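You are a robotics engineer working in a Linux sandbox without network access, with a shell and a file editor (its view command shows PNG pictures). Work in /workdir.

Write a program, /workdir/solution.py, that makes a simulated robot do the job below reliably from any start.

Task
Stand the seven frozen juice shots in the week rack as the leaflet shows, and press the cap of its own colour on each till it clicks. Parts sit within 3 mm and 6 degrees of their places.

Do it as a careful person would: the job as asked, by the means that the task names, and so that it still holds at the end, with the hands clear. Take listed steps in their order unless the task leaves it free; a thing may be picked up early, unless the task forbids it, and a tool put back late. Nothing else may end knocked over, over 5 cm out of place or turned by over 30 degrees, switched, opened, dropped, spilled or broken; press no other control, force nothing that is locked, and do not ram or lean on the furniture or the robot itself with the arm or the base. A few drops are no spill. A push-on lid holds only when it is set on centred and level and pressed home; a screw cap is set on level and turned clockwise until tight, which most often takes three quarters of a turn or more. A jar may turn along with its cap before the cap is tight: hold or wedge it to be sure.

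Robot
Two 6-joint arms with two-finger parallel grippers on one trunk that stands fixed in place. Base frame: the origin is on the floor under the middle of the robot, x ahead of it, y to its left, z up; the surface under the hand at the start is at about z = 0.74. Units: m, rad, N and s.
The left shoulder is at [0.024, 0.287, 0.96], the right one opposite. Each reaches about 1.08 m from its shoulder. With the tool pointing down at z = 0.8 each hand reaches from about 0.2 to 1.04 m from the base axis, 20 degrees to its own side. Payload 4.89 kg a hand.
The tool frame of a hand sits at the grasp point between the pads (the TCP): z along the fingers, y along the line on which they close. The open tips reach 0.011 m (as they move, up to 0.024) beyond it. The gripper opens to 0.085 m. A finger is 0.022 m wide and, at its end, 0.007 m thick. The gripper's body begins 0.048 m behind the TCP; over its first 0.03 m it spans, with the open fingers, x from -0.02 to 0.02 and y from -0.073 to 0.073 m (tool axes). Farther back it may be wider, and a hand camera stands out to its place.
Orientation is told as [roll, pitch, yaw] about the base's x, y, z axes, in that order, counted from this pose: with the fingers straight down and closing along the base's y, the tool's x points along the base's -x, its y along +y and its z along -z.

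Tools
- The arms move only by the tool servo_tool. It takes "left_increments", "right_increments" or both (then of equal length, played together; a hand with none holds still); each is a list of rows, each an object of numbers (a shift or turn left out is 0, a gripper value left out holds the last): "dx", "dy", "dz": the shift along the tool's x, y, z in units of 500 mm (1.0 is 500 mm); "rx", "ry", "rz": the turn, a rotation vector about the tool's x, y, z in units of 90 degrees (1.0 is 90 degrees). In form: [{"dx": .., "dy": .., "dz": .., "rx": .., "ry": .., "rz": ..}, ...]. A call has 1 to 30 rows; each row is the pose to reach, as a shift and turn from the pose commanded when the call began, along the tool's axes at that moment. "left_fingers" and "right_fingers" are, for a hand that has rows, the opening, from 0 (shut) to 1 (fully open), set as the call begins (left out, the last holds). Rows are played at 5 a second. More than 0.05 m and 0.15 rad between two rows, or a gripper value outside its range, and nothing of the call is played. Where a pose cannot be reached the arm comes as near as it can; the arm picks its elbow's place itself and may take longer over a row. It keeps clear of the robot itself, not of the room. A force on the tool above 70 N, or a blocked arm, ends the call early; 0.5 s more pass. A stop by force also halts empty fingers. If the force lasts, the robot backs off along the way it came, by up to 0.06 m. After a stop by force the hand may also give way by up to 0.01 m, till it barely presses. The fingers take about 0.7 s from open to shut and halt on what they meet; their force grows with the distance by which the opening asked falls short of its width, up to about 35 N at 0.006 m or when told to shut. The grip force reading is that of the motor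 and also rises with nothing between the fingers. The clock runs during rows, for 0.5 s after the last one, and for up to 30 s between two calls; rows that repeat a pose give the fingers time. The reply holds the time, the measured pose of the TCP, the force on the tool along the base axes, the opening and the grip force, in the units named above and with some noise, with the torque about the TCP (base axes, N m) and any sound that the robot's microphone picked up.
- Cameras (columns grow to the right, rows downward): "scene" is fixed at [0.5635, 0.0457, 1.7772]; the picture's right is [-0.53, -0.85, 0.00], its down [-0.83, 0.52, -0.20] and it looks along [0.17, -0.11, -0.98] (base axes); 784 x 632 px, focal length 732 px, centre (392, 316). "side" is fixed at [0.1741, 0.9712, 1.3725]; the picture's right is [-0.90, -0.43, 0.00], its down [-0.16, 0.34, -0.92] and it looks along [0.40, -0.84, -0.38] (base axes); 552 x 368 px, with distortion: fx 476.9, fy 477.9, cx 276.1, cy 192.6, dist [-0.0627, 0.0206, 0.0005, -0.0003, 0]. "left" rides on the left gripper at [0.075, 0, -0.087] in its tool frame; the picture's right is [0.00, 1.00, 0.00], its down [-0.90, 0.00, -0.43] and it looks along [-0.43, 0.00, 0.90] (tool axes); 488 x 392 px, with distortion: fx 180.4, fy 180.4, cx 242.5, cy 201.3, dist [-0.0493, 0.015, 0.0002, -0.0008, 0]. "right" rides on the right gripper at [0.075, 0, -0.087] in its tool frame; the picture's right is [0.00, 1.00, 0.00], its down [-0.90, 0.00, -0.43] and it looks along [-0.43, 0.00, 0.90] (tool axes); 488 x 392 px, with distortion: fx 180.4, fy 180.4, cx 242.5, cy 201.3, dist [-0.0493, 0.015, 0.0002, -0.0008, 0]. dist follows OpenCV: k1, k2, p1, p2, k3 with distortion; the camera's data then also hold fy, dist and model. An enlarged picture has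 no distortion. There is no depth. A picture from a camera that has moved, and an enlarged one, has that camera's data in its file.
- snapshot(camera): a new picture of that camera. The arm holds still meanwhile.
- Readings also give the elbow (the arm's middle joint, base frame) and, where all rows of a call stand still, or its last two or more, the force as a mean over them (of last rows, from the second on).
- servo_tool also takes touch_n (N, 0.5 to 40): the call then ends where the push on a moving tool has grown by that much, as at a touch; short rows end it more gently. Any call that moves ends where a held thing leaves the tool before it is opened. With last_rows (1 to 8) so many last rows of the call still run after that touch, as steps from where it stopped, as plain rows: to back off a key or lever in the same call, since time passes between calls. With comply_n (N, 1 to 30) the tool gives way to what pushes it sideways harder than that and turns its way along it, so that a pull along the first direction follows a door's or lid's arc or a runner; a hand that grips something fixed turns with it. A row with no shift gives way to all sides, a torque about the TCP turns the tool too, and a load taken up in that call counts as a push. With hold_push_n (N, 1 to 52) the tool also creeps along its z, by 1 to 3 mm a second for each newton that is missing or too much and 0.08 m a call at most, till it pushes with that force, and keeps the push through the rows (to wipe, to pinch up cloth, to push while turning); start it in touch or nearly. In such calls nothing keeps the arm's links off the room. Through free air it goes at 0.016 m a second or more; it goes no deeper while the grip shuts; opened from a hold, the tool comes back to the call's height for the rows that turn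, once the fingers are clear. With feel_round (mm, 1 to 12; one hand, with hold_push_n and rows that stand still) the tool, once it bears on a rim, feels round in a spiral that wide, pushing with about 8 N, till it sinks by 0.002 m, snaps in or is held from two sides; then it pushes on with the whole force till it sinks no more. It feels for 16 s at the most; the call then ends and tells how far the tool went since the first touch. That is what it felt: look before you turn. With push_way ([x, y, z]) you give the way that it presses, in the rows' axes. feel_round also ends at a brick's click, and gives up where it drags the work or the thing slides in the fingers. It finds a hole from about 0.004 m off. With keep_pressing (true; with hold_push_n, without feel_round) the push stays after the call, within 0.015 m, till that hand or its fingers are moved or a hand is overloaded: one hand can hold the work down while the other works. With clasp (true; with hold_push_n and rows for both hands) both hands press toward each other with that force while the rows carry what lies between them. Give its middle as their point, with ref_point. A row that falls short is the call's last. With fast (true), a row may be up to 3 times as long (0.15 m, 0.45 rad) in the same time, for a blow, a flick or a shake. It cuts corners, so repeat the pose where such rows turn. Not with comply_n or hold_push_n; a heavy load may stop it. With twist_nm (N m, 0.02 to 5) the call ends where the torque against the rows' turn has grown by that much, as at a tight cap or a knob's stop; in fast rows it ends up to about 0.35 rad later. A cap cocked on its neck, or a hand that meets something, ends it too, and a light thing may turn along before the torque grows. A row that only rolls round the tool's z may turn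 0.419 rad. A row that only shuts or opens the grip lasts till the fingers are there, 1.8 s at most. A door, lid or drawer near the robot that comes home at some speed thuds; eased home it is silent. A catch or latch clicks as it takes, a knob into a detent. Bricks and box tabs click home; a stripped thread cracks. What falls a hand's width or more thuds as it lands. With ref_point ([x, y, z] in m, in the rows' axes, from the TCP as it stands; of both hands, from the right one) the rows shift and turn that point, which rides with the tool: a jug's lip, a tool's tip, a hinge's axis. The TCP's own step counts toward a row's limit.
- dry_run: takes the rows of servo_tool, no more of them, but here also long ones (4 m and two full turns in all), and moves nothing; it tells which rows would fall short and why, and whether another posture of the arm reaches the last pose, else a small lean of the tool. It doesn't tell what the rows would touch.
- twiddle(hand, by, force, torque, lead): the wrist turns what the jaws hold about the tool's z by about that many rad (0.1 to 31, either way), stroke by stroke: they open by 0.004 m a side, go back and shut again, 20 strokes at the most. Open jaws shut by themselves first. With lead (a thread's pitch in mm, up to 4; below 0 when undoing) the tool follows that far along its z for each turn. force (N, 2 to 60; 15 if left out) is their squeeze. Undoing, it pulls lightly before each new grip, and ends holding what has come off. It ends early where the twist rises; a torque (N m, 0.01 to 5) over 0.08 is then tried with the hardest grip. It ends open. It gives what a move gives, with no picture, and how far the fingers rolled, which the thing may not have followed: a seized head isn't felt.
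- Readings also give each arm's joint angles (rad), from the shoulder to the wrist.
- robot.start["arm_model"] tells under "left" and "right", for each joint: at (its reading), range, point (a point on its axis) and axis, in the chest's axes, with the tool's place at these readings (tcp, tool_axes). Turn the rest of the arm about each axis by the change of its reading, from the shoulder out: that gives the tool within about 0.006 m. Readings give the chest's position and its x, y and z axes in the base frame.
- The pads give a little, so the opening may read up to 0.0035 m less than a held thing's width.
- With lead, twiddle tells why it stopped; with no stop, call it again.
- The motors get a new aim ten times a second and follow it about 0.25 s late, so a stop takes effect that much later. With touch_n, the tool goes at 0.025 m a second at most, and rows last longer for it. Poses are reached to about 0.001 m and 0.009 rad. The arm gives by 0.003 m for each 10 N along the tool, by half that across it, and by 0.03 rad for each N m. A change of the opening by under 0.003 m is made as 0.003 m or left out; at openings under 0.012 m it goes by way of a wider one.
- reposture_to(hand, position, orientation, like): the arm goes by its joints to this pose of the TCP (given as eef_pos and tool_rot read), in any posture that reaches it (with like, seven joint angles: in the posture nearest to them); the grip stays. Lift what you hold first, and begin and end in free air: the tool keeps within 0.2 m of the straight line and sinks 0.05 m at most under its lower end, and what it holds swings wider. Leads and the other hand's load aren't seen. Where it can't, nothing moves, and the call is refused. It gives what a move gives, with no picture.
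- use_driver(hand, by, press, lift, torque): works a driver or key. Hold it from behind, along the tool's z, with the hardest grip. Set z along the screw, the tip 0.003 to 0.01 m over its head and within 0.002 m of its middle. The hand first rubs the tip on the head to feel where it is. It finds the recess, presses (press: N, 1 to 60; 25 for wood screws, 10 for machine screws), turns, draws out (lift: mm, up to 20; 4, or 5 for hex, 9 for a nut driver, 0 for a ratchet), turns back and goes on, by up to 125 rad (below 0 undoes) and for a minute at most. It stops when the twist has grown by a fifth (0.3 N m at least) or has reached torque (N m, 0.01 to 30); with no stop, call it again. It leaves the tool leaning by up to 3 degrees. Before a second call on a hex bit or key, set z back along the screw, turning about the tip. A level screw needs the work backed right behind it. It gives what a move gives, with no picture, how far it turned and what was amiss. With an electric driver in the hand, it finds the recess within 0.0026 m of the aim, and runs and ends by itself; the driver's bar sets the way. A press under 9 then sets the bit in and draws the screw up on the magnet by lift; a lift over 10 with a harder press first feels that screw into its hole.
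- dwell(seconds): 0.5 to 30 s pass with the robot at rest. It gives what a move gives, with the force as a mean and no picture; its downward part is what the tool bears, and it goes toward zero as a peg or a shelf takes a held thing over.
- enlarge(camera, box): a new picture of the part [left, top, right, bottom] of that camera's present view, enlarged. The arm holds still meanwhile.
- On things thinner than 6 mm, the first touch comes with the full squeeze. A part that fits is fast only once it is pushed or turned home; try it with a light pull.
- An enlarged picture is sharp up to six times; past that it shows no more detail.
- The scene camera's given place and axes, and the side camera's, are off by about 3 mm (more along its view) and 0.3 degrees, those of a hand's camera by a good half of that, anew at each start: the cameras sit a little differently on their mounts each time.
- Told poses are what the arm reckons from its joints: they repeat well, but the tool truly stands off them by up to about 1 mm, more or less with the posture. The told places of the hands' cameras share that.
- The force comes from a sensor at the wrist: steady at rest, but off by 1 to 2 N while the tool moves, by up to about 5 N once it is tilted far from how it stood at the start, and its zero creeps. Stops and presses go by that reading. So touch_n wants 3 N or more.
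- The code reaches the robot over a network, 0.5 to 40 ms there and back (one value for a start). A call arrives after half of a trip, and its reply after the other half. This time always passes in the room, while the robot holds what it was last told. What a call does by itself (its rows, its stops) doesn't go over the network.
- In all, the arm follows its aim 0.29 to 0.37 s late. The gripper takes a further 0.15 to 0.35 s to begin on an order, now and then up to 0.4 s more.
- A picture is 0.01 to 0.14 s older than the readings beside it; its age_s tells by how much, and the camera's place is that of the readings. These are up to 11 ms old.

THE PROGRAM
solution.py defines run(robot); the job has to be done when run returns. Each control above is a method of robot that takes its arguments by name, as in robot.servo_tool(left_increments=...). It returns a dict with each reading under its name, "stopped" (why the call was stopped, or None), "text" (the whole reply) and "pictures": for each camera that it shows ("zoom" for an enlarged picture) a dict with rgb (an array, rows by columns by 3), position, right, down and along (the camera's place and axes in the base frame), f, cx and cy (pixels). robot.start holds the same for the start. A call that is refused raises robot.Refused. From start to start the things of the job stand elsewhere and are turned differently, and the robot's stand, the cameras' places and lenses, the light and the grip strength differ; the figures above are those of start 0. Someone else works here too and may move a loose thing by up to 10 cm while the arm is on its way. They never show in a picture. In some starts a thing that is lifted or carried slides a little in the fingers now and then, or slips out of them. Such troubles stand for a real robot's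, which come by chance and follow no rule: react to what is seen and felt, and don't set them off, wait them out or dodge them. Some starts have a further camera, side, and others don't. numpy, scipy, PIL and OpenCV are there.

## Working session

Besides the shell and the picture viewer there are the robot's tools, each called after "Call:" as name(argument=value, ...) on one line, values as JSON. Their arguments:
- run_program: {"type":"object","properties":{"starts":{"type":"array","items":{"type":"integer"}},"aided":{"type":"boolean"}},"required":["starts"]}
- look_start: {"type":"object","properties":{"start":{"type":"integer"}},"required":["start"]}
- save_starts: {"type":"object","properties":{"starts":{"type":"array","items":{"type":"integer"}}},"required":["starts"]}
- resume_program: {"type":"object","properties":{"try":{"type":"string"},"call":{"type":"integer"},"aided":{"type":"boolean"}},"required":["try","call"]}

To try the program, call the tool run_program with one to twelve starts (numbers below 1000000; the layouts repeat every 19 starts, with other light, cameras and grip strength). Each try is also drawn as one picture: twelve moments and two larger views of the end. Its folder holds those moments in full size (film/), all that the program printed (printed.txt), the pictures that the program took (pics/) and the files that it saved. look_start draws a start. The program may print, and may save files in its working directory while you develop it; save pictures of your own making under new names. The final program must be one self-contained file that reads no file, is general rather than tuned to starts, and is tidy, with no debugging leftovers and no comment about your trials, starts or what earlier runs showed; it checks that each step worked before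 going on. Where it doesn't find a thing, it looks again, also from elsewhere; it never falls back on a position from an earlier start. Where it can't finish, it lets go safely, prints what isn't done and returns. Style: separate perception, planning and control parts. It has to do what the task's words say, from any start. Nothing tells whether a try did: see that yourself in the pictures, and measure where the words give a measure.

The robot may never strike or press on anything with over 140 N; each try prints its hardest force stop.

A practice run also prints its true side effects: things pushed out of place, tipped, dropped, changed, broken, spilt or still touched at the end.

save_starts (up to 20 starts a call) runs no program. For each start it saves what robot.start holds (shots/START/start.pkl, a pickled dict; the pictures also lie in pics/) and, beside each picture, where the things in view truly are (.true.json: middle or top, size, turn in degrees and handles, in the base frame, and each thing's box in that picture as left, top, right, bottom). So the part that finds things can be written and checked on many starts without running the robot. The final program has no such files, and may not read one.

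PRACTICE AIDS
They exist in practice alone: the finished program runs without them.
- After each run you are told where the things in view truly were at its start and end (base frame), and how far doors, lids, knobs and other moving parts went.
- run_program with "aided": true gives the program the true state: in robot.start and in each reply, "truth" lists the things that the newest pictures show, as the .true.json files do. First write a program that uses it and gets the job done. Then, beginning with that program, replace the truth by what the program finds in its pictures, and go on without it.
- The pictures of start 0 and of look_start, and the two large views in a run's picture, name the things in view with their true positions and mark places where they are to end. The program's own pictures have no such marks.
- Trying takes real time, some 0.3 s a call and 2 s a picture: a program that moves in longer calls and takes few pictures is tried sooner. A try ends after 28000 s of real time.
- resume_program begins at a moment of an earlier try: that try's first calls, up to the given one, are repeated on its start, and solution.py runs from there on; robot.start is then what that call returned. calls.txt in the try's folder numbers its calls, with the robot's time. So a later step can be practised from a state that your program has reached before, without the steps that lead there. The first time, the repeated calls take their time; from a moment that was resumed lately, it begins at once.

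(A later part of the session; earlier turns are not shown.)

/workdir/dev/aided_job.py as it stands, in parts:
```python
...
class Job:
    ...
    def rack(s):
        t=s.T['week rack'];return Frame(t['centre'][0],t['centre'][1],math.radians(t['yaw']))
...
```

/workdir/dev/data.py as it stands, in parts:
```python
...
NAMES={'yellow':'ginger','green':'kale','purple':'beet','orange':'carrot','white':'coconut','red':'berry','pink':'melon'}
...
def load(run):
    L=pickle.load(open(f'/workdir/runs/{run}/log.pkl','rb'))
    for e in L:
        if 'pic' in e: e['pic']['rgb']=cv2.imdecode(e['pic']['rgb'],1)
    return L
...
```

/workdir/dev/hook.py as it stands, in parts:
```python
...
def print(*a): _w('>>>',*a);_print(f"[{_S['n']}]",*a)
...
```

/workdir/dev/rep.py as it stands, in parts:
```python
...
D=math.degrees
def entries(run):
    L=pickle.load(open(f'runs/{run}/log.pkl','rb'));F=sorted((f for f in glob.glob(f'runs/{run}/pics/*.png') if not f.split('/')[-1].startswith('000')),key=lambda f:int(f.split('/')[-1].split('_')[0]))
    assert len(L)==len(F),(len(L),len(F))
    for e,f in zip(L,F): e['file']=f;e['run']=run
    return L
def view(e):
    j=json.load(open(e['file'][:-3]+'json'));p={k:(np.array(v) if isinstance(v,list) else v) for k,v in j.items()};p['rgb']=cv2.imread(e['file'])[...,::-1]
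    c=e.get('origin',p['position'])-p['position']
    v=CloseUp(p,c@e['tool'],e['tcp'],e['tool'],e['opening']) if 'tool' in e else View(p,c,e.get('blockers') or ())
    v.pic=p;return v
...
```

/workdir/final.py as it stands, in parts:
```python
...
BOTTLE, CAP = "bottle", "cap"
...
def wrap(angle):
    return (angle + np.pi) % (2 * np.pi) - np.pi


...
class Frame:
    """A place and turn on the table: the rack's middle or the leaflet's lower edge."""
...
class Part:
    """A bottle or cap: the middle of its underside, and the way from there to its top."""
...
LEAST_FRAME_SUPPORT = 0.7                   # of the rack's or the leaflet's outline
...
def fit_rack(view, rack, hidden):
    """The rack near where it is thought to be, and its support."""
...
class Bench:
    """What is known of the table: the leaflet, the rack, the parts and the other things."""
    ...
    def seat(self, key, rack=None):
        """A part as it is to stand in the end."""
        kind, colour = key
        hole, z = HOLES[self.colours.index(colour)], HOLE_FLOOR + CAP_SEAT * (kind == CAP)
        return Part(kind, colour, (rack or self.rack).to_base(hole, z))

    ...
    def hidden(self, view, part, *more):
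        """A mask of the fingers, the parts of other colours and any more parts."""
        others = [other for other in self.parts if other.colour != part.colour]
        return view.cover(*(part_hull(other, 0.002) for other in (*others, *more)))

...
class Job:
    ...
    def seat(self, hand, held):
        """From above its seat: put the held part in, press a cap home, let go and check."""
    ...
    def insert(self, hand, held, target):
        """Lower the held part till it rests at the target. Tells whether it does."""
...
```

View /workdir/dev/m514.png

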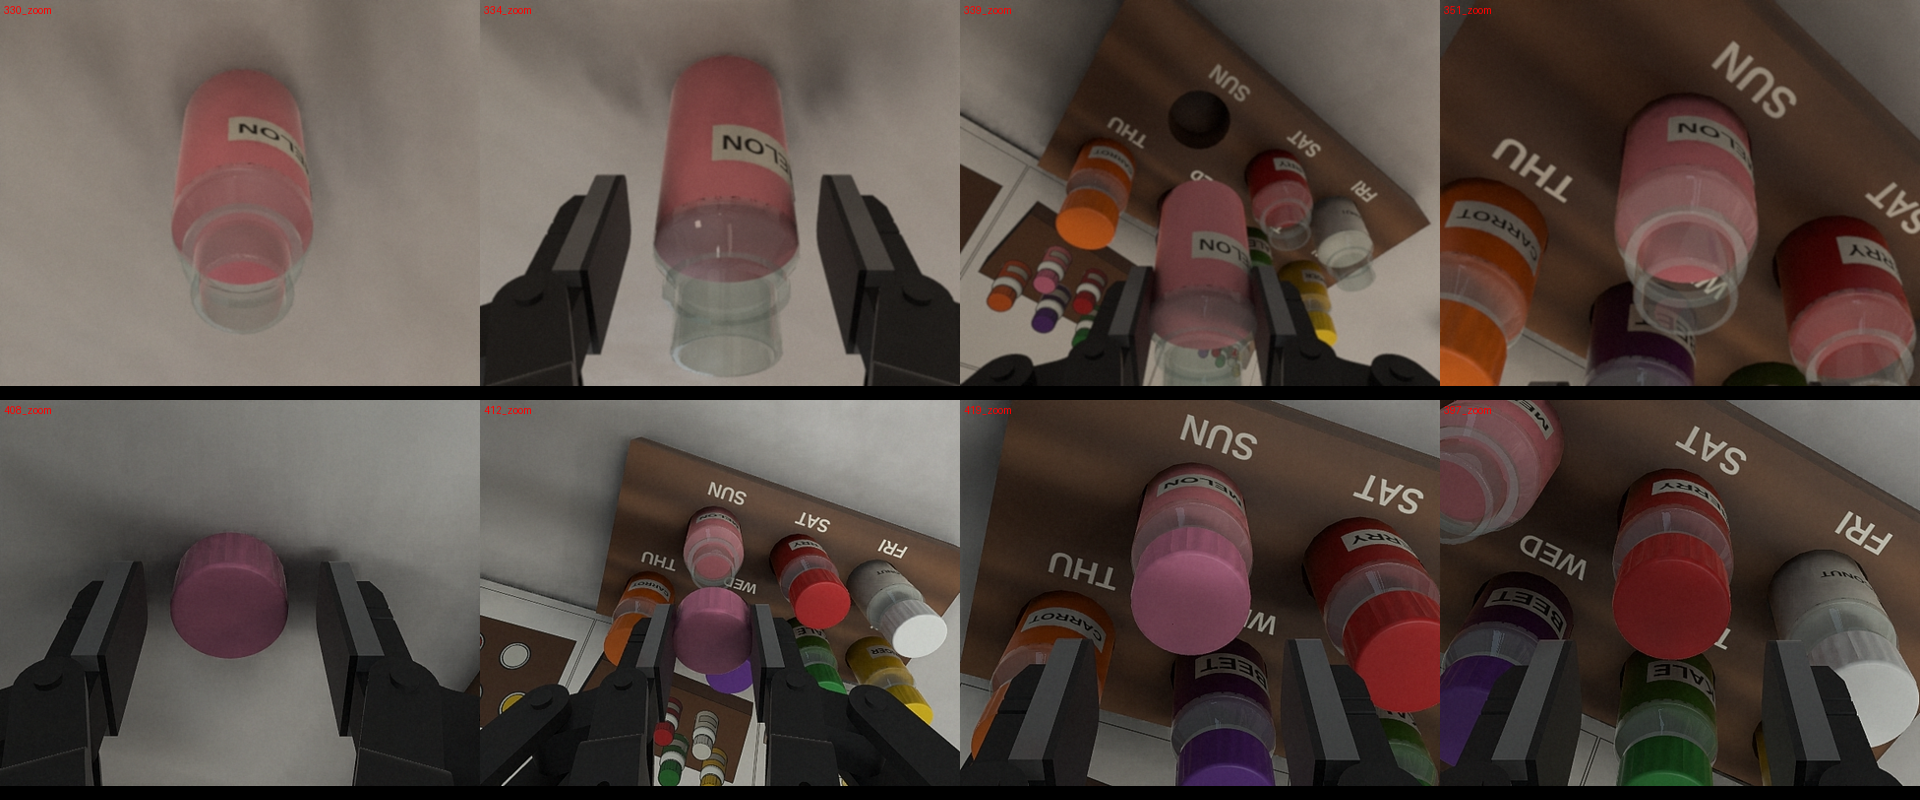

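```bash
cd /workdir && cat dev/rep.py; cat dev/hook.py; grep -n "def fit_rack" -A28 solution.py; cat runs/025_start514/pics/351_zoom.json; ls runs/*/log.pkl | wc -l
```

```text
"""replay helpers for hook logs"""
import sys;sys.path.insert(0,'dev')
from data import *
exec(open('final.py').read())
D=math.degrees
def entries(run):
    L=pickle.load(open(f'runs/{run}/log.pkl','rb'));F=sorted((f for f in glob.glob(f'runs/{run}/pics/*.png') if not f.split('/')[-1].startswith('000')),key=lambda f:int(f.split('/')[-1].split('_')[0]))
    assert len(L)==len(F),(len(L),len(F))
    for e,f in zip(L,F): e['file']=f;e['run']=run
    return L
def view(e):
    j=json.load(open(e['file'][:-3]+'json'));p={k:(np.array(v) if isinstance(v,list) else v) for k,v in j.items()};p['rgb']=cv2.imread(e['file'])[...,::-1]
    c=e.get('origin',p['position'])-p['position']
    v=CloseUp(p,c@e['tool'],e['tcp'],e['tool'],e['opening']) if 'tool' in e else View(p,c,e.get('blockers') or ())
    v.pic=p;return v
def tpart(e,k):
    t=e['truth'].get(tname(*k));return t and Part(*k,np.array(t['centre'])-HEIGHT[k[0]]/2*UP)
def tlabel(e,k): return math.radians(e['truth'][tname(*k)]['yaw']-90)


# ---- DEV HOOK (not part of the final program) ----
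import pickle as _pk, time as _tm, traceback as _tb
_N={'yellow':'ginger','green':'kale','purple':'beet','orange':'carrot','white':'coconut','red':'berry','pink':'melon'}
_tn=lambda k:f'{_N[k[1]]} shot bottle' if k[0]==BOTTLE else f'{k[1]} bottle cap'
_S=dict(n=0,T={},log=[],f=None,cur=None)
_D=math.degrees
def _w(*a): _S['f'].write(f"[{_S['n']}] "+' '.join(map(str,a))+'\n');_S['f'].flush()
def _mm(v): return '('+' '.join(f'{1000*x:.1f}' for x in v)+')'
class _Spy:
    def __init__(s,r): s._r=r;s.start=r.start;s.Refused=r.Refused;_S['T'].update({t['name']:t for t in r.start.get('truth',[])})
    def __getattr__(s,m):
        def call(**k):
            r=getattr(s._r,m)(**k);_S['n']+=1
            for t in r.get('truth',[]):
                o=_S['T'].get(t['name'])
                if o and (np.linalg.norm(np.subtract(t['centre'],o['centre']))>0.003 or abs(t['tilt']-o['tilt'])>8) and t['name']!=_S['cur']: _w('   ~~MOVED',t['name'],o['centre'],'->',t['centre'],'tilt',t['tilt'],'yaw',o['yaw'],t['yaw'])
                _S['T'][t['name']]=t
            if m!='servo_tool': _S['last']=dict(n=_S['n'],truth=dict(_S['T']));_S['log'].append(_S['last'])
            else:
                x=[l for l in r['text'].splitlines() if 'heard' in l or 'since the first' in l or 'short' in l]
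                side='left' if 'left_increments' in k else 'right'
                if x or (r['stopped'] and 'changed by as much' not in r['stopped']): _w('   !',(r['stopped'] or '')[:90],x,'F',r[side+'_wrist_force'],r[side+'_eef_pos'])
            return r
        return call
def _err(p):
    t=p and p.colour and _S['T'].get(_tn(p.key))
    if not t: return _mm(p.middle) if p else ''
    o='err'+_mm(p.middle-t['centre'])+(f" TILT{t['tilt']}" if t['tilt']>3 else '')
    if p.label: o+=f" lab {_D(wrap(p.label.way-math.radians(t['yaw']-90))):.0f}"
    return o
def _wrap(owner,n,after=None,before=None):
    g=globals();f=getattr(owner,n) if owner else g[n]
    def h(*a,**k):
        if before: before(*a,**k)
        r=f(*a,**k)
        if after: after(r,*a,**k)
        return r
    setattr(owner,n,h) if owner else g.__setitem__(n,h)
_sup=[]
for _n in('fit_standing','fit_lying','fit_held','fit_hole','fit_rack'): _wrap(None,_n,lambda r,*a,_n=_n,**k:_sup.append(f'{_n[4:]} {best_of(r)[1] if isinstance(r,list) else r[1]:.2f}'))
def _fl(): x=' '.join(_sup[-4:]);_sup.clear();return x
def _lab(p): return f' doubt {_D(p.label.doubt):.0f}' if p and p.label else ''
def _tag(tag,view,**k): _S['last'].update(tag=tag,origin=view.origin,**{a:getattr(view,a) for a in('tcp','tool') if hasattr(view,a)},blockers=[np.float32(b) for b in view.blockers] if tag=='survey' else None,**k)
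_pp=lambda p:p and (p.kind,p.colour,p.base.copy(),p.axis.copy())
_wrap(HandCamera,'look',lambda r,s,*a:_S['last'].update(opening=s.hand.opening,side=s.hand.side))
_wrap(Bench,'recognise',lambda r,s,v,k,p,sp:(_tag('recognise',v,key=k,place=p,span=sp,res=_pp(r)),_w('  recognise',name(k),sp,_fl(),'NONE' if r is None else ('' if r.upright else f'AXIS {np.round(r.axis,2)} ')+_err(r)+_lab(r))),lambda *a:_sup.clear())
_wrap(Bench,'confirm',lambda r,s,v,p,sp:(_tag('confirm',v,part=_pp(p),span=sp,res=_pp(r)),_w('  confirm',sp,_fl(),'NONE' if r is None else 'd'+_mm(r.base-p.base)+' '+_err(r)+_lab(r))),lambda *a:_sup.clear())
def _seat(r,s,v,h):
    _tag('held',v,part=_pp(h),res=r);T=_S['T'];o=''
    if r is not None and 'week rack' in T and _tn(h.key) in T:
        t=T['week rack'];g=Frame(*t['centre'][:2],math.radians(t['yaw'])).to_base(HOLES[s.colours.index(h.colour)],0.) if h.kind==BOTTLE else np.array(T[_tn((BOTTLE,h.colour))]['centre'])
        o='seat err'+_mm((r-g)[:2])+' REL'+_mm(((r-g)-(h.middle-T[_tn(h.key)]['centre']))[:2])
    _w('  held',_fl(),_err(h),'NO SEAT' if r is None else o)
_wrap(Bench,'find_seat',_seat)
def _sv(r,s,v):
    _tag('survey',v,placed=set(s.placed),loose={k:_pp(p) for k,p in s.loose.items()},rack=(s.rack.x,s.rack.y,s.rack.yaw));_sup.clear();T=_S['T'];o=[]
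    for k in s.keys:
        if k in s.placed: continue
        if k not in s.loose: o.append('MISSING '+name(k))
        elif _tn(k) in T and np.linalg.norm(s.loose[k].middle-T[_tn(k)]['centre'])>0.007: o.append('OFF '+name(k)+_err(s.loose[k]))
    if 'week rack' in T and np.hypot(s.rack.x-T['week rack']['centre'][0],s.rack.y-T['week rack']['centre'][1])>0.004: o.append(f"RACK OFF {s.rack} {T['week rack']}")
    if o: _w('  survey',*o)
_wrap(Bench,'survey',_sv)
def _hop(s,h,p,to_seat):
    _w(f' hop {h.side} tilt {_D(h.pick.tilt):.0f}>{_D(h.place.tilt):.0f} yaw {_D(h.pick.yaw):.0f}>{_D(wrap(h.place.yaw)):.0f} cost {h.cost:.1f} seat {to_seat}')
_wrap(Job,'carry_out',lambda *a,**k:_S.update(cur=None),_hop)
_wrap(Job,'turn_in_seat',lambda *a:_S.update(cur=None),lambda s,p:print('TURN',name(p.key),f'{_D(wrap(p.label.way-s.bench.front)):.0f}',_err(p)))
_wrap(Job,'take',lambda r,s,h,p,*a:_S.update(cur=_tn(p.key)))
_wrap(Job,'advance',None,lambda s,k:(_S.update(cur=None),_w(name(k),f"t={_tm.time()-_S['t0']:.0f}")))
_wrap(Job,'insert',lambda r,s,h,held,t:_w('  insert',r,'miss',_mm(h.miss(held.base,t))))
_wrap(Hand,'lower',lambda r,s,by,touch=4.0:(touch>5 or r==(touch==5)) and _w('   lower',f'{by:.4f}',touch,'free' if r else 'touch',s.tcp))
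_wrap(HandCamera,'calibrate',lambda r,s:_w('calib',r,_mm(s.correction)))
_wrap(Job,'prepare',lambda r,s:_w('scene',_mm(s.scene_correction),s.bench.colours))
_wrap(None,'orient_cap',lambda r,v,c,h:_sup.append('bore %.2f'%v.support(np.stack([polygon((c.flipped() if (v.origin-c.middle)@c.axis<0 else c).ring(CAP_BORE+o,HEIGHT[CAP],24),1.0) for o in(-0.0005,0,0.0005)]),0.0003/v.pixel_size(c.middle),h).max()))
_print=print
def print(*a): _w('>>>',*a);_print(f"[{_S['n']}]",*a)
_run=run
def run(robot):
    _S['f']=open('trace.txt','w');_S['t0']=_tm.time()
    try: _run(_Spy(robot))
    except Exception: print(_tb.format_exc()[-1500:])
    finally:
        _pk.dump(_S['log'],open('log.pkl','wb'));T=_S['T']
        if 'week rack' in T:
            t=T['week rack'];R=Frame(*t['centre'][:2],math.radians(t['yaw']));o=[]
            for i,c in enumerate(_N):
                b,p=T.get(_tn((BOTTLE,c))),T.get(_tn((CAP,c)))
                if b and p: o.append(f"{1000*np.linalg.norm(R.to_local(np.array(b['centre']))-HOLES[i]):.1f}/{_D(wrap(math.radians(b['yaw'])-R.yaw)):.0f}/{1000*(p['centre'][2]-b['centre'][2]):.0f}")
            print('final',*o)
622:def fit_rack(view, rack, hidden):
623-    """The rack near where it is thought to be, and its support."""
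624-    pixel = view.pixel_size(rack.to_base((0, 0), RACK_TOP))
625-    spacing = np.clip(12 * pixel, 0.006, 0.012)
626-    top = rack_top(spacing)
627-    outward = np.cross(top[:, 1] - top[:, 0], UP)[:, :2]
628-    facing = ((rack.to_local(view.origin) - top[:, 0, :2]) * outward).sum(1) > 0
629-    rims = [rim(np.append(hole, RACK_TOP), round(0.14 / spacing)) for hole in HOLES]
630-    strokes = np.concatenate([top, top[facing] - (RACK_TOP - TABLE) * UP, *rims])
631-    middles = strokes.mean(1)
632-    shown = view.sample(hidden, rack.to_base(middles[:, :2], middles[:, 2]), outside=1.0) < 0.5
633-    if shown.sum() < 20:
634-        return rack, 0.0
635-    return fit_frame(view, strokes[shown], rack, (0.016, 0.016, 0.064),
636-                     np.clip(4 * pixel, 0.002, 0.004), hidden)[0]
637-
638-
639-def rack_guesses(view, hidden):
640-    """Frames, each both ways round, at which a wide view shows something like the rack."""
641-    guesses = fit_frame(view, rack_top(0.04), Frame(0.75, 0.0, 0.0), (0.3, 0.4, np.pi / 2),
642-                        0.012, hidden, keep=10)
643-    return [replace(guess, yaw=guess.yaw + turn) for guess, _ in guesses for turn in (0.0, np.pi)]
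644-
645-
646-def find_rack(view, leaflet):
647-    """The empty rack, and its support."""
648-    hidden = view.cover(leaflet_hull(leaflet))
649-    return best_of(fit_rack(view, guess, hidden) for guess in rack_guesses(view, hidden))
650-
{"position": [0.735, -0.0996, 0.9408], "right": [-0.666, 0.746, -0.0009], "down": [0.5405, 0.4834, 0.6886], "along": [0.5141, 0.4581, -0.7251], "f": 693.4, "cx": 255.3, "cy": 322.2, "age_s": 0.086}68
```

```bash
cd /workdir && cat dev/p4_ctrl.py
```

```text
# ======================================================================================
# Control
# ======================================================================================

HAND_DOWN = np.diag([-1.0, 1.0, -1.0])      # tool axes from which the orientation is counted
ROW_SHIFT, ROW_TURN, MAX_ROWS = 0.045, 0.135, 26


class Hand:
    """One arm with its gripper: moves it through poses and keeps its last readings."""

    def __init__(self, robot, side):
        self.robot, self.side = robot, side
        self.reach = Reach(robot.start["arm_model"][side], np.array(robot.start["chest position"]))
        self.shut = False       # whether the fingers were last told to shut
        self.clicks = 0         # how many snaps and clicks its moves have made
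        self._read(robot.start)
        self._trust_readings()

    def _read(self, reply):
        side = self.side
        self.tcp = np.array(reply[f"{side}_eef_pos"])
        self.axes = Rotation.from_euler("xyz", reply[f"{side}_tool_rot"]).as_matrix() @ HAND_DOWN
        self.opening = reply[f"{side}_grip_width"]
        self.stopped = reply["stopped"] or ("short by" in reply["text"] and "out of reach")
        self.clicks += sum("heard" in line and ("snap" in line or "click" in line)
                           for line in reply["text"].splitlines())

    def _trust_readings(self):
        """Take the measured pose as the commanded one."""
        left, along = self.axes[:, 1], self.axes[:, 2]
        yaw = math.atan2(-left[0], left[1])
        tilt = math.atan2(along @ heading(yaw), -along[2])
        self.pose = self.reach.unwound(Pose(self.tcp.copy(), yaw, tilt))
        self._aim_axes = self.axes.copy()

    def _play(self, poses, opening=None, **options):
        """One servo call through the poses. Tells whether it ran to its end."""
        shifts = [(pose.tcp - self.pose.tcp) @ self._aim_axes for pose in poses]
        turns = Rotation.from_matrix([self._aim_axes.T @ pose.axes for pose in poses]).as_rotvec()
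        rows = np.hstack([np.divide(shifts, 0.5), turns / (np.pi / 2)])
        lead_in = np.linspace(0, rows[0], int(np.linalg.norm(turns[0]) / ROW_TURN) + 2)[1:-1]
        options[f"{self.side}_increments"] = [dict(zip(("dx", "dy", "dz", "rx", "ry", "rz"), row))
                                              for row in np.vstack([lead_in, rows]).tolist()]
        if opening is not None:
            options[f"{self.side}_fingers"] = float(opening / FULL_OPENING)
            self.shut = opening == 0
        self._read(self.robot.servo_tool(**options))
        self.pose, self._aim_axes = poses[-1], poses[-1].axes
        if self.stopped and "on the row's line" in self.stopped:
            self.pose = self.pose.at_height(self.tcp[2])
        elif self.stopped or "hold_push_n" in options:
            self._trust_readings()
        return not self.stopped

    @property
    def holding(self):
        return self.shut and self.opening > 0.008

    def move(self, route, opening=None, pace=1.0):
        """Go through the way points, starting and stopping softly. Tells whether it got through."""
        poses, start = [], self.pose
        for end in route:
            turn = abs(end.yaw - start.yaw) + abs(end.tilt - start.tilt)
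            length = max(distance(end.tcp, start.tcp) / ROW_SHIFT, turn / ROW_TURN) / pace
            if length > 1e-3:
                steps = np.ones(math.ceil(length) + (length > 1))
                steps[[0, -1]] = 0.5
                poses += [blend(start, end, share) for share in np.cumsum(steps) / steps.sum()]
            start = end
        poses.append(start)
        size = math.ceil(len(poses) / math.ceil(len(poses) / MAX_ROWS))
        return all(self._play(poses[i:i + size], opening) for i in range(0, len(poses), size))

    def travel(self, route, opening=None, pace=1.0):
        """Move through free air and make up for any drift of the aim. Tells whether it arrived."""
        end = route[-1]
        if self.move(route, opening, pace) and (distance(self.tcp, end.tcp) > 0.0018
                                                or distance(self.axes, end.axes).max() > 0.014):
            self._trust_readings()
            self.move([end])
        return not self.stopped and distance(self.tcp, end.tcp) < 0.006

    def shift(self, by, pace=0.5):
        return self.move([self.pose.shifted(by)], pace=pace)

    def miss(self, point, target):
        """The way from a point of the tool frame to the target, by the readings."""
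        return target - self.tcp - self.axes @ point

    def centre(self, point, target):
        """Bring a point of the tool frame right over or under the target."""
        for _ in range(3):
            miss = self.miss(point, target) * (1, 1, 0)
            if np.linalg.norm(miss) < 0.0005 or not self.shift(miss):
                break

    def lower(self, by, touch=4.0):
        """Go straight down gently. Tells whether it got there without touching anything."""
        end, rows = self.pose.shifted(-by * UP), np.clip(math.ceil(by / 0.004), 1, MAX_ROWS)
        return self._play([blend(self.pose, end, (row + 1) / rows) for row in range(rows)],
                          touch_n=touch)

    def set_fingers(self, opening):
        self._play([self.pose] * 4, opening)

    def push_down(self, force, **options):
        """Creep down till the push has that force."""
        way = (-UP @ self._aim_axes).tolist()
        self._play([self.pose] * 10, hold_push_n=force, push_way=way, **options)

    def relax(self):
        """Stop pressing: aim at where the hand is."""
        self.move([self.pose.at_height(self.tcp[2])], pace=0.2)
```

```bash
cd /workdir && ls runs/*/trace.txt | wc -l; grep -h "  insert" runs/01[1-9]*/trace.txt runs/02*/trace.txt | awk '{print $3}' | sort | uniq -c; grep -B5 -A2 "since the first" runs/01[1-9]*/trace.txt runs/02*/trace.txt | cut -c1-230 | sed 's/runs\///; s/\/trace.txt//' | head -150
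```

```text
64
      9 False
    849 True
011_start1-[229]  hop left tilt 0>0 yaw 30>-145 cost 1.1 seat True
011_start1-[231]   confirm 0.012 standing 0.70 d(1.9 1.3 0.0) err(0.2 0.6 0.0) lab 0 doubt 2
011_start1-[236]   confirm 0.005 standing 0.66 d(0.4 0.2 0.0) err(0.6 0.7 0.0) lab 0 doubt 2
011_start1-[241]   held held 0.70 rack 0.82 hole 0.85 err(-2.3 -0.6 1.0) lab 0 seat err(-2.1 -0.3) REL(0.1 0.4)
011_start1-[246]    lower 0.0248 8.0 touch [0.8051 0.0252 0.8356]
011_start1:[247]    ! stopped in row 10 (left hand): it sank and bears again, or is held from two sides; the com ['the left tool went since the first touch: [0.0, 0.0001, -0.0193]'] F [0.2, 0.3, 1.3] [0.8054, 0.0258
011_start1-[247]   insert True miss (-0.2 -1.1 -0.6)
011_start1-[251]   confirm 0.005 standing 0.69 d(-1.9 0.8 0.0) err(-2.0 -0.8 0.0) lab 0 doubt 3
--
011_start11-[297]  hop left tilt 0>0 yaw -35>-35 cost 0.7 seat True
011_start11-[301]   confirm 0.012 standing 0.74 d(-1.5 -1.1 0.0) err(-2.3 -1.1 0.0)
011_start11-[304]   confirm 0.005 standing 0.59 d(0.6 -0.2 0.0) err(-1.8 -1.3 0.0)
011_start11-[308]   held held 0.72 standing 0.59 err(-0.7 -1.1 0.2) seat err(-7.1 1.3) REL(-6.4 2.5)
011_start11-[313]    lower 0.0177 8.0 touch [0.8302 0.0423 0.857 ]
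011_start11:[314]    !  ['the left tool went since the first touch: [0.0005, 0.0006, -0.0002]'] F [-1.3, 0.0, 8.6] [0.8305, 0.0429, 0.8566]
011_start11-[314]   insert False miss (-0.9 -0.2 -12.3)
011_start11-[316]   held held 0.70 standing 0.65 err(-1.2 -2.4 -0.2) seat err(-0.3 -2.4) REL(0.9 0.1)
--
011_start12-[277]  hop left tilt 0>0 yaw -30>-30 cost 0.7 seat True
011_start12-[279]   confirm 0.012 standing 0.71 d(0.0 0.2 0.0) err(-0.3 1.0 0.0)
011_start12-[284]   confirm 0.005 standing 0.54 d(-0.2 -0.6 0.0) err(-0.5 0.4 0.0)
011_start12-[288]   held held 0.67 standing 0.60 err(-0.0 0.8 -0.5) seat err(-5.9 4.6) REL(-5.9 3.7)
011_start12-[291]    lower 0.0172 8.0 touch [0.8068 0.048  0.857 ]
011_start12:[292]    !  ['the left tool went since the first touch: [-0.0006, -0.0002, -0.0001]'] F [0.2, 0.1, 9.4] [0.8066, 0.0478, 0.8567]
011_start12-[292]   insert False miss (0.2 0.9 -12.1)
011_start12-[294]   held held 0.67 standing 0.65 err(0.3 0.5 -0.7) seat err(0.9 0.4) REL(0.6 -0.0)
--
011_start6-[156]  hop right tilt 10>10 yaw 50>35 cost 1.1 seat True
011_start6-[160]   confirm 0.012 standing 0.72 d(0.2 -1.3 0.0) err(-1.2 -1.3 0.0)
011_start6-[164]   confirm 0.005 standing 0.77 d(-0.2 -0.4 0.0) err(-1.4 -1.7 0.0)
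011_start6-[168]   held held 0.69 standing 0.75 err(0.2 -1.2 0.1) seat err(-0.1 -1.1) REL(-0.3 0.1)
011_start6-[174]    lower 0.0167 8.0 touch [ 0.9291 -0.0805  0.8566]
011_start6:[175]    !  ['the right tool went since the first touch: [0.0002, 0.0004, 0.0]'] F [-1.2, 0.2, 7.9] [0.9293, -0.081, 0.8565]
011_start6-[175]   insert False miss (0.0 -0.4 -11.8)
011_start6-[177]   held held 0.69 standing 0.75 err(-0.0 -0.9 -0.3) seat err(-1.1 -0.6) REL(-1.1 0.3)
--
011_start9-[63]  hop left tilt 10>10 yaw -10>-67 cost 0.3 seat True
011_start9-[67]   confirm 0.012 standing 0.74 d(-0.4 0.9 0.0) err(-0.5 0.3 0.0) lab 0 doubt 1
011_start9-[72]   confirm 0.005 standing 0.69 d(0.0 0.0 0.0) err(-0.5 0.3 0.0) lab 0 doubt 1
011_start9-[76]   held held 0.70 rack 0.88 hole 0.89 err(1.8 -0.5 -0.6) lab 0 seat err(1.3 0.1) REL(-0.5 0.6)
011_start9-[79]    lower 0.0240 8.0 touch [0.8567 0.0157 0.8301]
011_start9:[80]    !  ['the left tool went since the first touch: [0.0003, -0.0001, 0.0]'] F [-3.2, 2.5, 8.9] [0.8576, 0.0155, 0.8112]
011_start9-[80]   insert True miss (-0.7 0.4 0.6)
011_start9-[84]   confirm 0.005 standing 0.77 d(1.9 -0.4 0.0) err(1.1 -0.1 0.0) lab 0 doubt 1
--
013_start16-[15]  hop left tilt 0>0 yaw 55>-110 cost 0.5 seat True
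013_start16-[18]   confirm 0.012 standing 0.63 d(-2.8 -0.4 0.0) err(-1.3 -2.0 0.0) lab -1 doubt 2
013_start16-[21]   confirm 0.005 standing 0.57 d(0.0 0.2 0.0) err(-1.3 -1.8 0.0) lab -1 doubt 2
013_start16-[26]   held held 0.64 rack 0.72 hole 0.83 err(1.5 -1.1 -0.0) lab -2 seat err(1.5 -1.5) REL(0.0 -0.4)
013_start16-[29]    lower 0.0243 8.0 touch [0.8719 0.0726 0.8299]
013_start16:[30]    !  ['the left tool went since the first touch: [0.0001, -0.0003, 0.0001]'] F [0.5, 0.7, 7.6] [0.8723, 0.0722, 0.8109]
013_start16-[30]   insert True miss (-0.6 -0.0 -0.2)
013_start16-[34]   confirm 0.005 standing 0.66 d(2.1 -0.8 0.0) err(0.7 -0.5 0.0) lab -1 doubt 4
--
013_start16-[43]  hop left tilt 18>18 yaw 95>-89 cost 0.9 seat True
013_start16-[46]   confirm 0.012 standing 0.65 d(-2.1 -1.3 0.0) err(-0.8 -3.3 0.0) lab -0 doubt 2
013_start16-[50]   confirm 0.005 standing 0.61 d(0.0 -0.8 0.0) err(-0.8 -4.0 0.0) lab -1 doubt 1
013_start16-[55]   held held 0.71 rack 0.79 hole 0.82 err(1.0 -0.7 0.2) lab 5 seat err(0.4 -0.9) REL(-0.6 -0.2)
013_start16-[59]    lower 0.0244 8.0 touch [ 0.8653 -0.0428  0.8301]
013_start16:[60]    !  ['the left tool went since the first touch: [0.0003, 0.0002, -0.0001]'] F [-1.5, 0.3, 7.5] [0.8655, -0.0429, 0.8107]
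013_start16-[60]   insert True miss (0.0 0.1 0.1)
013_start16-[64]   confirm 0.005 standing 0.66 d(1.1 -1.1 0.0) err(0.9 0.2 0.0) lab -2 doubt 2
--
014_start16-[65]  hop left tilt 18>18 yaw 95>-90 cost 0.9 seat True
014_start16-[68]   confirm 0.012 standing 0.64 d(-2.1 -0.9 0.0) err(-0.8 -3.2 0.0) lab -1 doubt 1
014_start16-[71]   confirm 0.005 standing 0.63 d(-0.2 -0.2 0.0) err(-0.9 -3.4 0.0) lab -1 doubt 1
014_start16-[76]   held held 0.72 rack 0.78 hole 0.82 err(0.7 -0.6 -0.1) lab -0 seat err(0.1 -0.4) REL(-0.5 0.2)
014_start16-[80]    lower 0.0241 8.0 touch [ 0.8666 -0.042   0.8286]
014_start16:[81]    !  ['the left tool went since the first touch: [0.0004, 0.0001, 0.0]'] F [-0.8, 0.3, 7.4] [0.8673, -0.0419, 0.8102]
014_start16-[81]   insert True miss (-0.1 -0.5 0.2)
014_start16-[85]   confirm 0.005 standing 0.67 d(1.3 0.0 0.0) err(0.4 -0.6 0.0) lab -0 doubt 2
--
015_start101-[378]  hop right tilt 0>0 yaw 25>25 cost 0.7 seat True
015_start101-[381]   confirm 0.012 standing 0.71 d(-0.8 0.0 0.0) err(-0.4 0.6 0.0)
015_start101-[386]   confirm 0.005 standing 0.59 d(-0.2 -0.6 0.0) err(-0.6 -0.0 0.0)
015_start101-[390]   held held 0.67 standing 0.61 err(0.2 0.5 -1.2) seat err(-6.3 -2.5) REL(-6.4 -3.0)
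015_start101-[396]    lower 0.0167 8.0 touch [ 0.865  -0.0592  0.8568]
015_start101:[397]    !  ['the right tool went since the first touch: [-0.0003, -0.0005, -0.0002]'] F [1.0, 0.1, 7.4] [0.8646, -0.0595, 0.8565]
015_start101-[397]   insert False miss (-0.3 0.2 -11.4)
015_start101-[399]   held held 0.65 standing 0.67 err(0.4 0.9 -1.3) seat err(0.5 0.8) REL(0.1 -0.1)
--
016_start36-[192]  hop left tilt 0>0 yaw -60>-60 cost 0.8 seat True
016_start36-[194]   confirm 0.012 standing 0.74 d(0.0 0.6 0.0) err(0.1 1.4 0.0)
016_start36-[199]   confirm 0.005 standing 0.71 d(0.4 -0.6 0.0) err(0.4 0.8 0.0)
016_start36-[203]   held held 0.71 standing 0.81 err(0.2 1.0 0.2) seat err(0.4 1.7) REL(0.2 0.7)
016_start36-[208]    lower 0.0178 8.0 touch [0.8444 0.013  0.8568]
016_start36:[209]    !  ['the left tool went since the first touch: [0.0003, -0.0003, 0.0]'] F [-0.4, 0.9, 8.5] [0.8448, 0.0131, 0.8567]
016_start36-[209]   insert False miss (-0.3 0.3 -12.7)
016_start36-[211]   held held 0.73 standing 0.82 err(0.9 0.1 0.5) seat err(0.7 1.5) REL(-0.2 1.4)
016_start36-[214]    lower 0.0178 8.0 touch [0.8452 0.0131 0.8567]
016_start36:[215]    !  ['the left tool went since the first touch: [-0.0003, -0.0012, 0.0005]'] F [-0.5, 0.9, 7.4] [0.8452, 0.0121, 0.8571]
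016_start36-[215]   insert False miss (-0.3 1.2 -13.1)
016_start36-[217]   held held 0.73 standing 0.82 err(0.3 0.8 0.7) seat err(0.4 0.8) REL(0.0 0.1)
--
016_start56-[14]  hop left tilt 0>0 yaw 5>-77 cost 0.2 seat True
016_start56-[17]   confirm 0.012 standing 0.65 d(-0.4 -0.8 0.0) err(-0.2 -0.8 0.0) lab 0 doubt 1
016_start56-[19]   confirm 0.005 standing 0.63 d(-0.2 0.6 0.0) err(-0.4 -0.3 0.0) lab 0 doubt 1
016_start56-[23]   held held 0.63 rack 0.75 hole 0.86 err(-0.1 -0.7 -0.1) lab 0 seat err(0.8 -2.0) REL(0.9 -1.2)
016_start56-[26]    lower 0.0241 8.0 touch [0.8239 0.066  0.8303]
016_start56:[27]    !  ['the left tool went since the first touch: [0.0003, -0.0001, 0.0]'] F [1.5, -0.6, 6.9] [0.8249, 0.0655, 0.8113]
016_start56-[27]   insert True miss (-1.6 0.2 -0.2)
016_start56-[31]   confirm 0.005 standing 0.67 d(1.9 -0.8 0.0) err(0.3 -0.7 0.0) lab -1 doubt 1
--
018_start201-[41]   confirm 0.012 standing 0.71 d(-0.9 1.7 0.0) err(-1.4 -0.6 0.0) lab 0 doubt 1
018_start201-[46]   confirm 0.005 standing 0.69 d(-0.2 -0.6 0.0) err(-1.6 -1.1 0.0) lab 0 doubt 1
018_start201-[50]   held held 0.66 rack 0.86 hole 0.86 err(0.4 0.3 -0.1) lab 2 seat err(1.2 0.6) REL(0.8 0.2)
018_start201-[53]    lower 0.0241 8.0 touch [0.8902 0.0089 0.8285]
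018_start201-[54]    ~~MOVED ginger shot bottle [0.899, 0.064, 0.789] -> [0.902, 0.064, 0.789] tilt 0 yaw -95.0 -97.0
018_start201:[54]    !  ['the left tool went since the first touch: [0.0004, -0.0001, 0.0]'] F [-2.1, 2.8, 7.6] [0.8911, 0.0088, 0.81]
018_start201-[54]   insert True miss (-0.4 0.1 0.1)
018_start201-[58]   confirm 0.005 standing 0.68 d(1.5 -0.6 0.0) err(1.1 0.5 0.0) lab 0 doubt 1
--
018_start211-[133]  hop left tilt 0>0 yaw -35>-35 cost 0.7 seat True
018_start211-[135]   confirm 0.012 standing 0.72 d(0.0 0.2 0.0) err(-0.2 0.9 0.0)
018_start211-[140]   confirm 0.005 standing 0.72 d(0.4 -0.6 0.0) err(0.2 0.3 0.0)
018_start211-[144]   held held 0.68 standing 0.78 err(0.6 0.2 -0.5) seat err(-0.6 1.2) REL(-1.2 1.0)
018_start211-[148]    lower 0.0169 8.0 touch [0.8552 0.0315 0.856 ]
018_start211:[149]    ! stopped in row 10 (left hand): it sank and bears again, or is held from two sides; the com ['the left tool went since the first touch: [-0.0003, -0.0028, -0.0114]'] F [0.1, 1.0, 0.9] [0.855, 
018_start211-[149]   insert True miss (-0.5 3.1 -0.8)
018_start211-[150]    !  ['heard: snap'] F [-0.6, 3.6, 16.6] [0.8562, 0.0297, 0.8433]
--
019_start201-[45]   confirm 0.012 standing 0.71 d(-0.9 1.9 0.0) err(-1.2 -0.6 0.0) lab 0 doubt 1
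019_start201-[49]   confirm 0.005 standing 0.67 d(-0.2 -0.6 0.0) err(-1.4 -1.1 0.0) lab -1 doubt 1
019_start201-[53]   held held 0.67 rack 0.85 hole 0.85 err(1.3 -0.1 0.4) lab -0 seat err(1.6 0.0) REL(0.4 0.1)
019_start201-[54] CHAOS turn
019_start201-[57]    lower 0.0240 8.0 touch [0.8895 0.0094 0.8285]
019_start201:[58]    !  ['the left tool went since the first touch: [0.0004, -0.0004, 0.0]'] F [-2.4, 2.0, 7.0] [0.8899, 0.0085, 0.8106]
019_start201-[58]   insert True miss (-0.2 0.8 0.2)
019_start201-[62]   confirm 0.005 standing 0.66 d(1.5 -0.7 0.0) err(0.1 0.4 0.0) lab -11 doubt 2
--
020_start201-[366]  hop left tilt 0>0 yaw -35>-35 cost 0.7 seat True
020_start201-[368]   confirm 0.012 standing 0.73 d(-0.2 0.2 0.0) err(0.4 0.4 0.0)
020_start201-[371]   confirm 0.005 standing 0.62 d(0.4 -0.2 0.0) err(0.8 0.2 0.0)
020_start201-[375]   held held 0.68 standing 0.62 err(0.4 -0.4 -0.0) seat err(1.8 -0.2) REL(1.4 0.2)
020_start201-[378]    lower 0.0172 8.0 touch [0.8382 0.0415 0.8564]
020_start201:[379]    !  ['the left tool went since the first touch: [-0.0019, 0.0003, -0.0002]'] F [-1.4, -1.5, 6.7] [0.8359, 0.0416, 0.845]
020_start201-[379]   insert True miss (2.1 0.4 -0.3)
020_start201-[380]    !  ['heard: snap'] F [-3.1, -0.3, 23.5] [0.8367, 0.0412, 0.8439]
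--
021_start201-[412]    ~~MOVED carrot shot bottle [0.879, -0.115, 0.789] -> [0.877, -0.118, 0.789] tilt 0 yaw -97.0 -99.0
021_start201-[412]    ~~MOVED yellow bottle cap [0.9, 0.065, 0.825] -> [0.903, 0.061, 0.825] tilt 0 yaw -159.0 -161.0
021_start201-[412]    ~~MOVED green bottle cap [0.892, 0.004, 0.825] -> [0.894, 0.001, 0.825] tilt 0 yaw -79.0 -81.0
021_start201-[412]    ~~MOVED purple bottle cap [0.885, -0.056, 0.825] -> [0.886, -0.059, 0.825] tilt 0 yaw -15.0 -16.0
021_start201-[412]    ~~MOVED orange bottle cap [0.879, -0.115, 0.825] -> [0.877, -0.118, 0.825] tilt 0 yaw -68.0 -69.0
021_start201:[412]    !  ['the left tool went since the first touch: [0.0003, 0.001, 0.0]'] F [-2.6, -7.9, 7.3] [0.8303, -0.0156, 0.8199]
021_start201-[412]   insert True miss (-0.2 -0.1 0.0)
021_start201-[416]   confirm 0.005 standing 0.70 d(0.9 0.0 0.0) err(1.0 -0.2 0.0) lab -1 doubt 2
--
023_start201-[442]  hop left tilt 0>0 yaw -35>-35 cost 0.7 seat True
023_start201-[445]   confirm 0.012 standing 0.73 d(1.3 1.3 0.0) err(0.7 0.6 0.0)
```

```bash
cd /workdir && python3 - <<'E'
import glob
for f in sorted(glob.glob('runs/02[45]_*/calls.txt')):
    L=[l.split() for l in open(f) if l[0].isdigit()]
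    o=[]
    for a,b,c in zip(L,L[1:],L[2:]):
        d=float(b[1])-float(a[1])
        if a[3]=='servo_tool' and b[3]=='servo_tool' and d>7.5: o.append((b[0],round(d,1)))
    print(f.split('/')[1],len(L),L[-1][1],o)
E
```

```text
024_start400 333 714.5 []
024_start401 347 731.1 []
024_start402 334 685.3 []
024_start403 398 883.7 [('337', 17.3)]
024_start404 334 720.7 []
024_start405 393 851.0 []
024_start406 342 670.8 []
024_start407 354 744.0 []
024_start408 365 792.2 [('119', 18.5), ('188', 18.1)]
024_start409 344 670.0 []
024_start410 361 743.6 []
024_start411 325 685.0 []
025_start412 334 681.9 []
025_start413 354 700.2 []
025_start414 382 793.4 []
025_start415 385 805.4 [('306', 19.0)]
025_start416 357 719.6 []
025_start417 374 785.2 []
025_start418 343 705.1 []
025_start504 337 673.9 []
025_start509 378 797.4 [('330', 18.3)]
025_start514 381 790.5 [('308', 19.6)]
025_start519 390 838.6 []
025_start524 356 780.4 []
```

```bash
cd /workdir && cat > dev/t70.py <<'E'
import sys;sys.path.insert(0,'dev')
from rep import *
out=[]
for d in sorted(glob.glob('runs/01[5-9]*/log.pkl')+glob.glob('runs/02*/log.pkl')):
    run=d.split('/')[1]
    try: L=entries(run)
    except Exception as x: continue
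    sv=None
    for e in L:
        if e.get('tag')=='survey': sv=e
        if e.get('tag')=='held' and sv and 'rack' in sv and 'week rack' in e['truth']:
            held=Part(*e['part']);t=e['truth']['week rack']
            v=view(e);B=Bench(None,Frame(*sv['rack']),list(NAMES));B.placed=sv['placed'];B.loose={k:Part(*p) for k,p in sv['loose'].items() if k!=held.key}
            more=[held]+([B.seat((BOTTLE,held.colour))] if held.kind==CAP else [])
            r,s=fit_rack(v,B.rack,B.hidden(v,held,*more))
            out.append((held.kind,s,D(wrap(r.yaw-math.radians(t['yaw']))),D(wrap(r.yaw-B.rack.yaw)),1000*np.hypot(r.x-t['centre'][0],r.y-t['centre'][1]),run,e['n']))
pickle.dump(out,open('dev/rackfit.pkl','wb'))
for k in (BOTTLE,CAP):
    R=[o for o in out if o[0]==k];S=[o for o in R if o[1]>LEAST_FRAME_SUPPORT]
    print(k,len(R),'ok',len(S),'support',np.percentile([o[1] for o in R],(0,5,50)).round(2),'yaw err',np.percentile([abs(o[2]) for o in S],(50,90,99,100)).round(2),'change',np.percentile([abs(o[3]) for o in S],(50,90,99,100)).round(2),'pos',np.percentile([o[4] for o in S],(50,90,99,100)).round(1))
for o in sorted(out,key=lambda o:-abs(o[2])*(o[1]>0.7))[:8]: print(o[0],*np.round(o[1:5],2),*o[5:])
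E
(timeout 550 python3 dev/t70.py > dev/t70.out 2>&1 &) ; timeout 550 python3 dev/t62.py; sleep 20; cat dev/t70.out
```

```text
461
yellow 69 sure 45 err sure [1.5 2.5 3.5] doubt [ 2. 11. 11.] false alarm 0 0 missed 0 of 13
green 65 sure 51 err sure [1.  1.5 2.5] doubt [ 1.5 11.  11. ] false alarm 0 0 missed 0 of 14
purple 65 sure 50 err sure [0.5 1.5 2. ] doubt [ 2. 11. 11.] false alarm 0 0 missed 0 of 15
orange 68 sure 44 err sure [0.8 2.  2. ] doubt [ 2.5 11.  11. ] false alarm 0 0 missed 0 of 15
white 67 sure 55 err sure [1. 2. 3.] doubt [ 1.5 11.  11. ] false alarm 0 0 missed 0 of 8
red 67 sure 39 err sure [1.  2.  2.5] doubt [ 2. 11. 11.] false alarm 0 0 missed 0 of 14
pink 60 sure 49 err sure [1.  2.  2.5] doubt [ 2. 11. 11.] false alarm 0 0 missed 0 of 10
side [-174. -157.   17.   77.  179.]
```

```bash
cd /workdir && for i in $(seq 50); do pgrep -f t70.py >/dev/null || break; sleep 10; done; cat dev/t70.out; python3 - <<'E'
import pickle,numpy as np
R=pickle.load(open('/workdir/dev/caplab.pkl','rb'))
S=[r for r in R if r['doubt']<=3.2]
m=np.array([r['true']+r['err'] for r in S]);t=np.array([r['true'] for r in S])
for s in (2.5,3,3.5,4): print(s,'turned',(abs(m)>s).sum(),'of',len(m),'needless(true<=2)',((abs(m)>s)&(abs(t)<=2)).sum(),'worst left',abs(t[abs(m)<=s]).max())
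print(np.percentile([r['err'] for r in S],(0,1,10,50,90,99,100)).round(1))
E
```

```text
bottle 339 ok 326 support [0.58 0.71 0.81] yaw err [0.22 0.45 0.59 0.66] change [0.09 0.18 0.7  1.7 ] pos [0.8 1.5 2.2 3.2]
cap 264 ok 193 support [0.56 0.64 0.8 ] yaw err [0.23 0.47 0.57 0.69] change [0.09 0.21 0.47 0.54] pos [0.9 1.4 2.  2.1]
cap 0.76 -0.69 -0.52 1.14 015_start110 196
bottle 0.85 -0.66 -0.17 0.74 015_start102 83
bottle 0.86 0.62 -0.09 1.56 018_start201 50
cap 0.85 0.62 0.28 0.44 015_start102 129
bottle 0.8 -0.6 -0.17 2.69 015_start110 273
bottle 0.72 -0.59 -0.17 1.1 021_start201 466
bottle 0.74 -0.58 -0.1 1.33 023_start201 146
bottle 0.73 -0.57 -0.09 1.25 015_start102 247
2.5 turned 72 of 333 needless(true<=2) 8 worst left 3.7839091010156434
3 turned 67 of 333 needless(true<=2) 5 worst left 3.7839091010156434
3.5 turned 61 of 333 needless(true<=2) 2 worst left 3.7839091010156434
4 turned 58 of 333 needless(true<=2) 0 worst left 3.7839091010156434
[-3.  -3.  -1.5  0.5  1.5  2.5  3.5]
```

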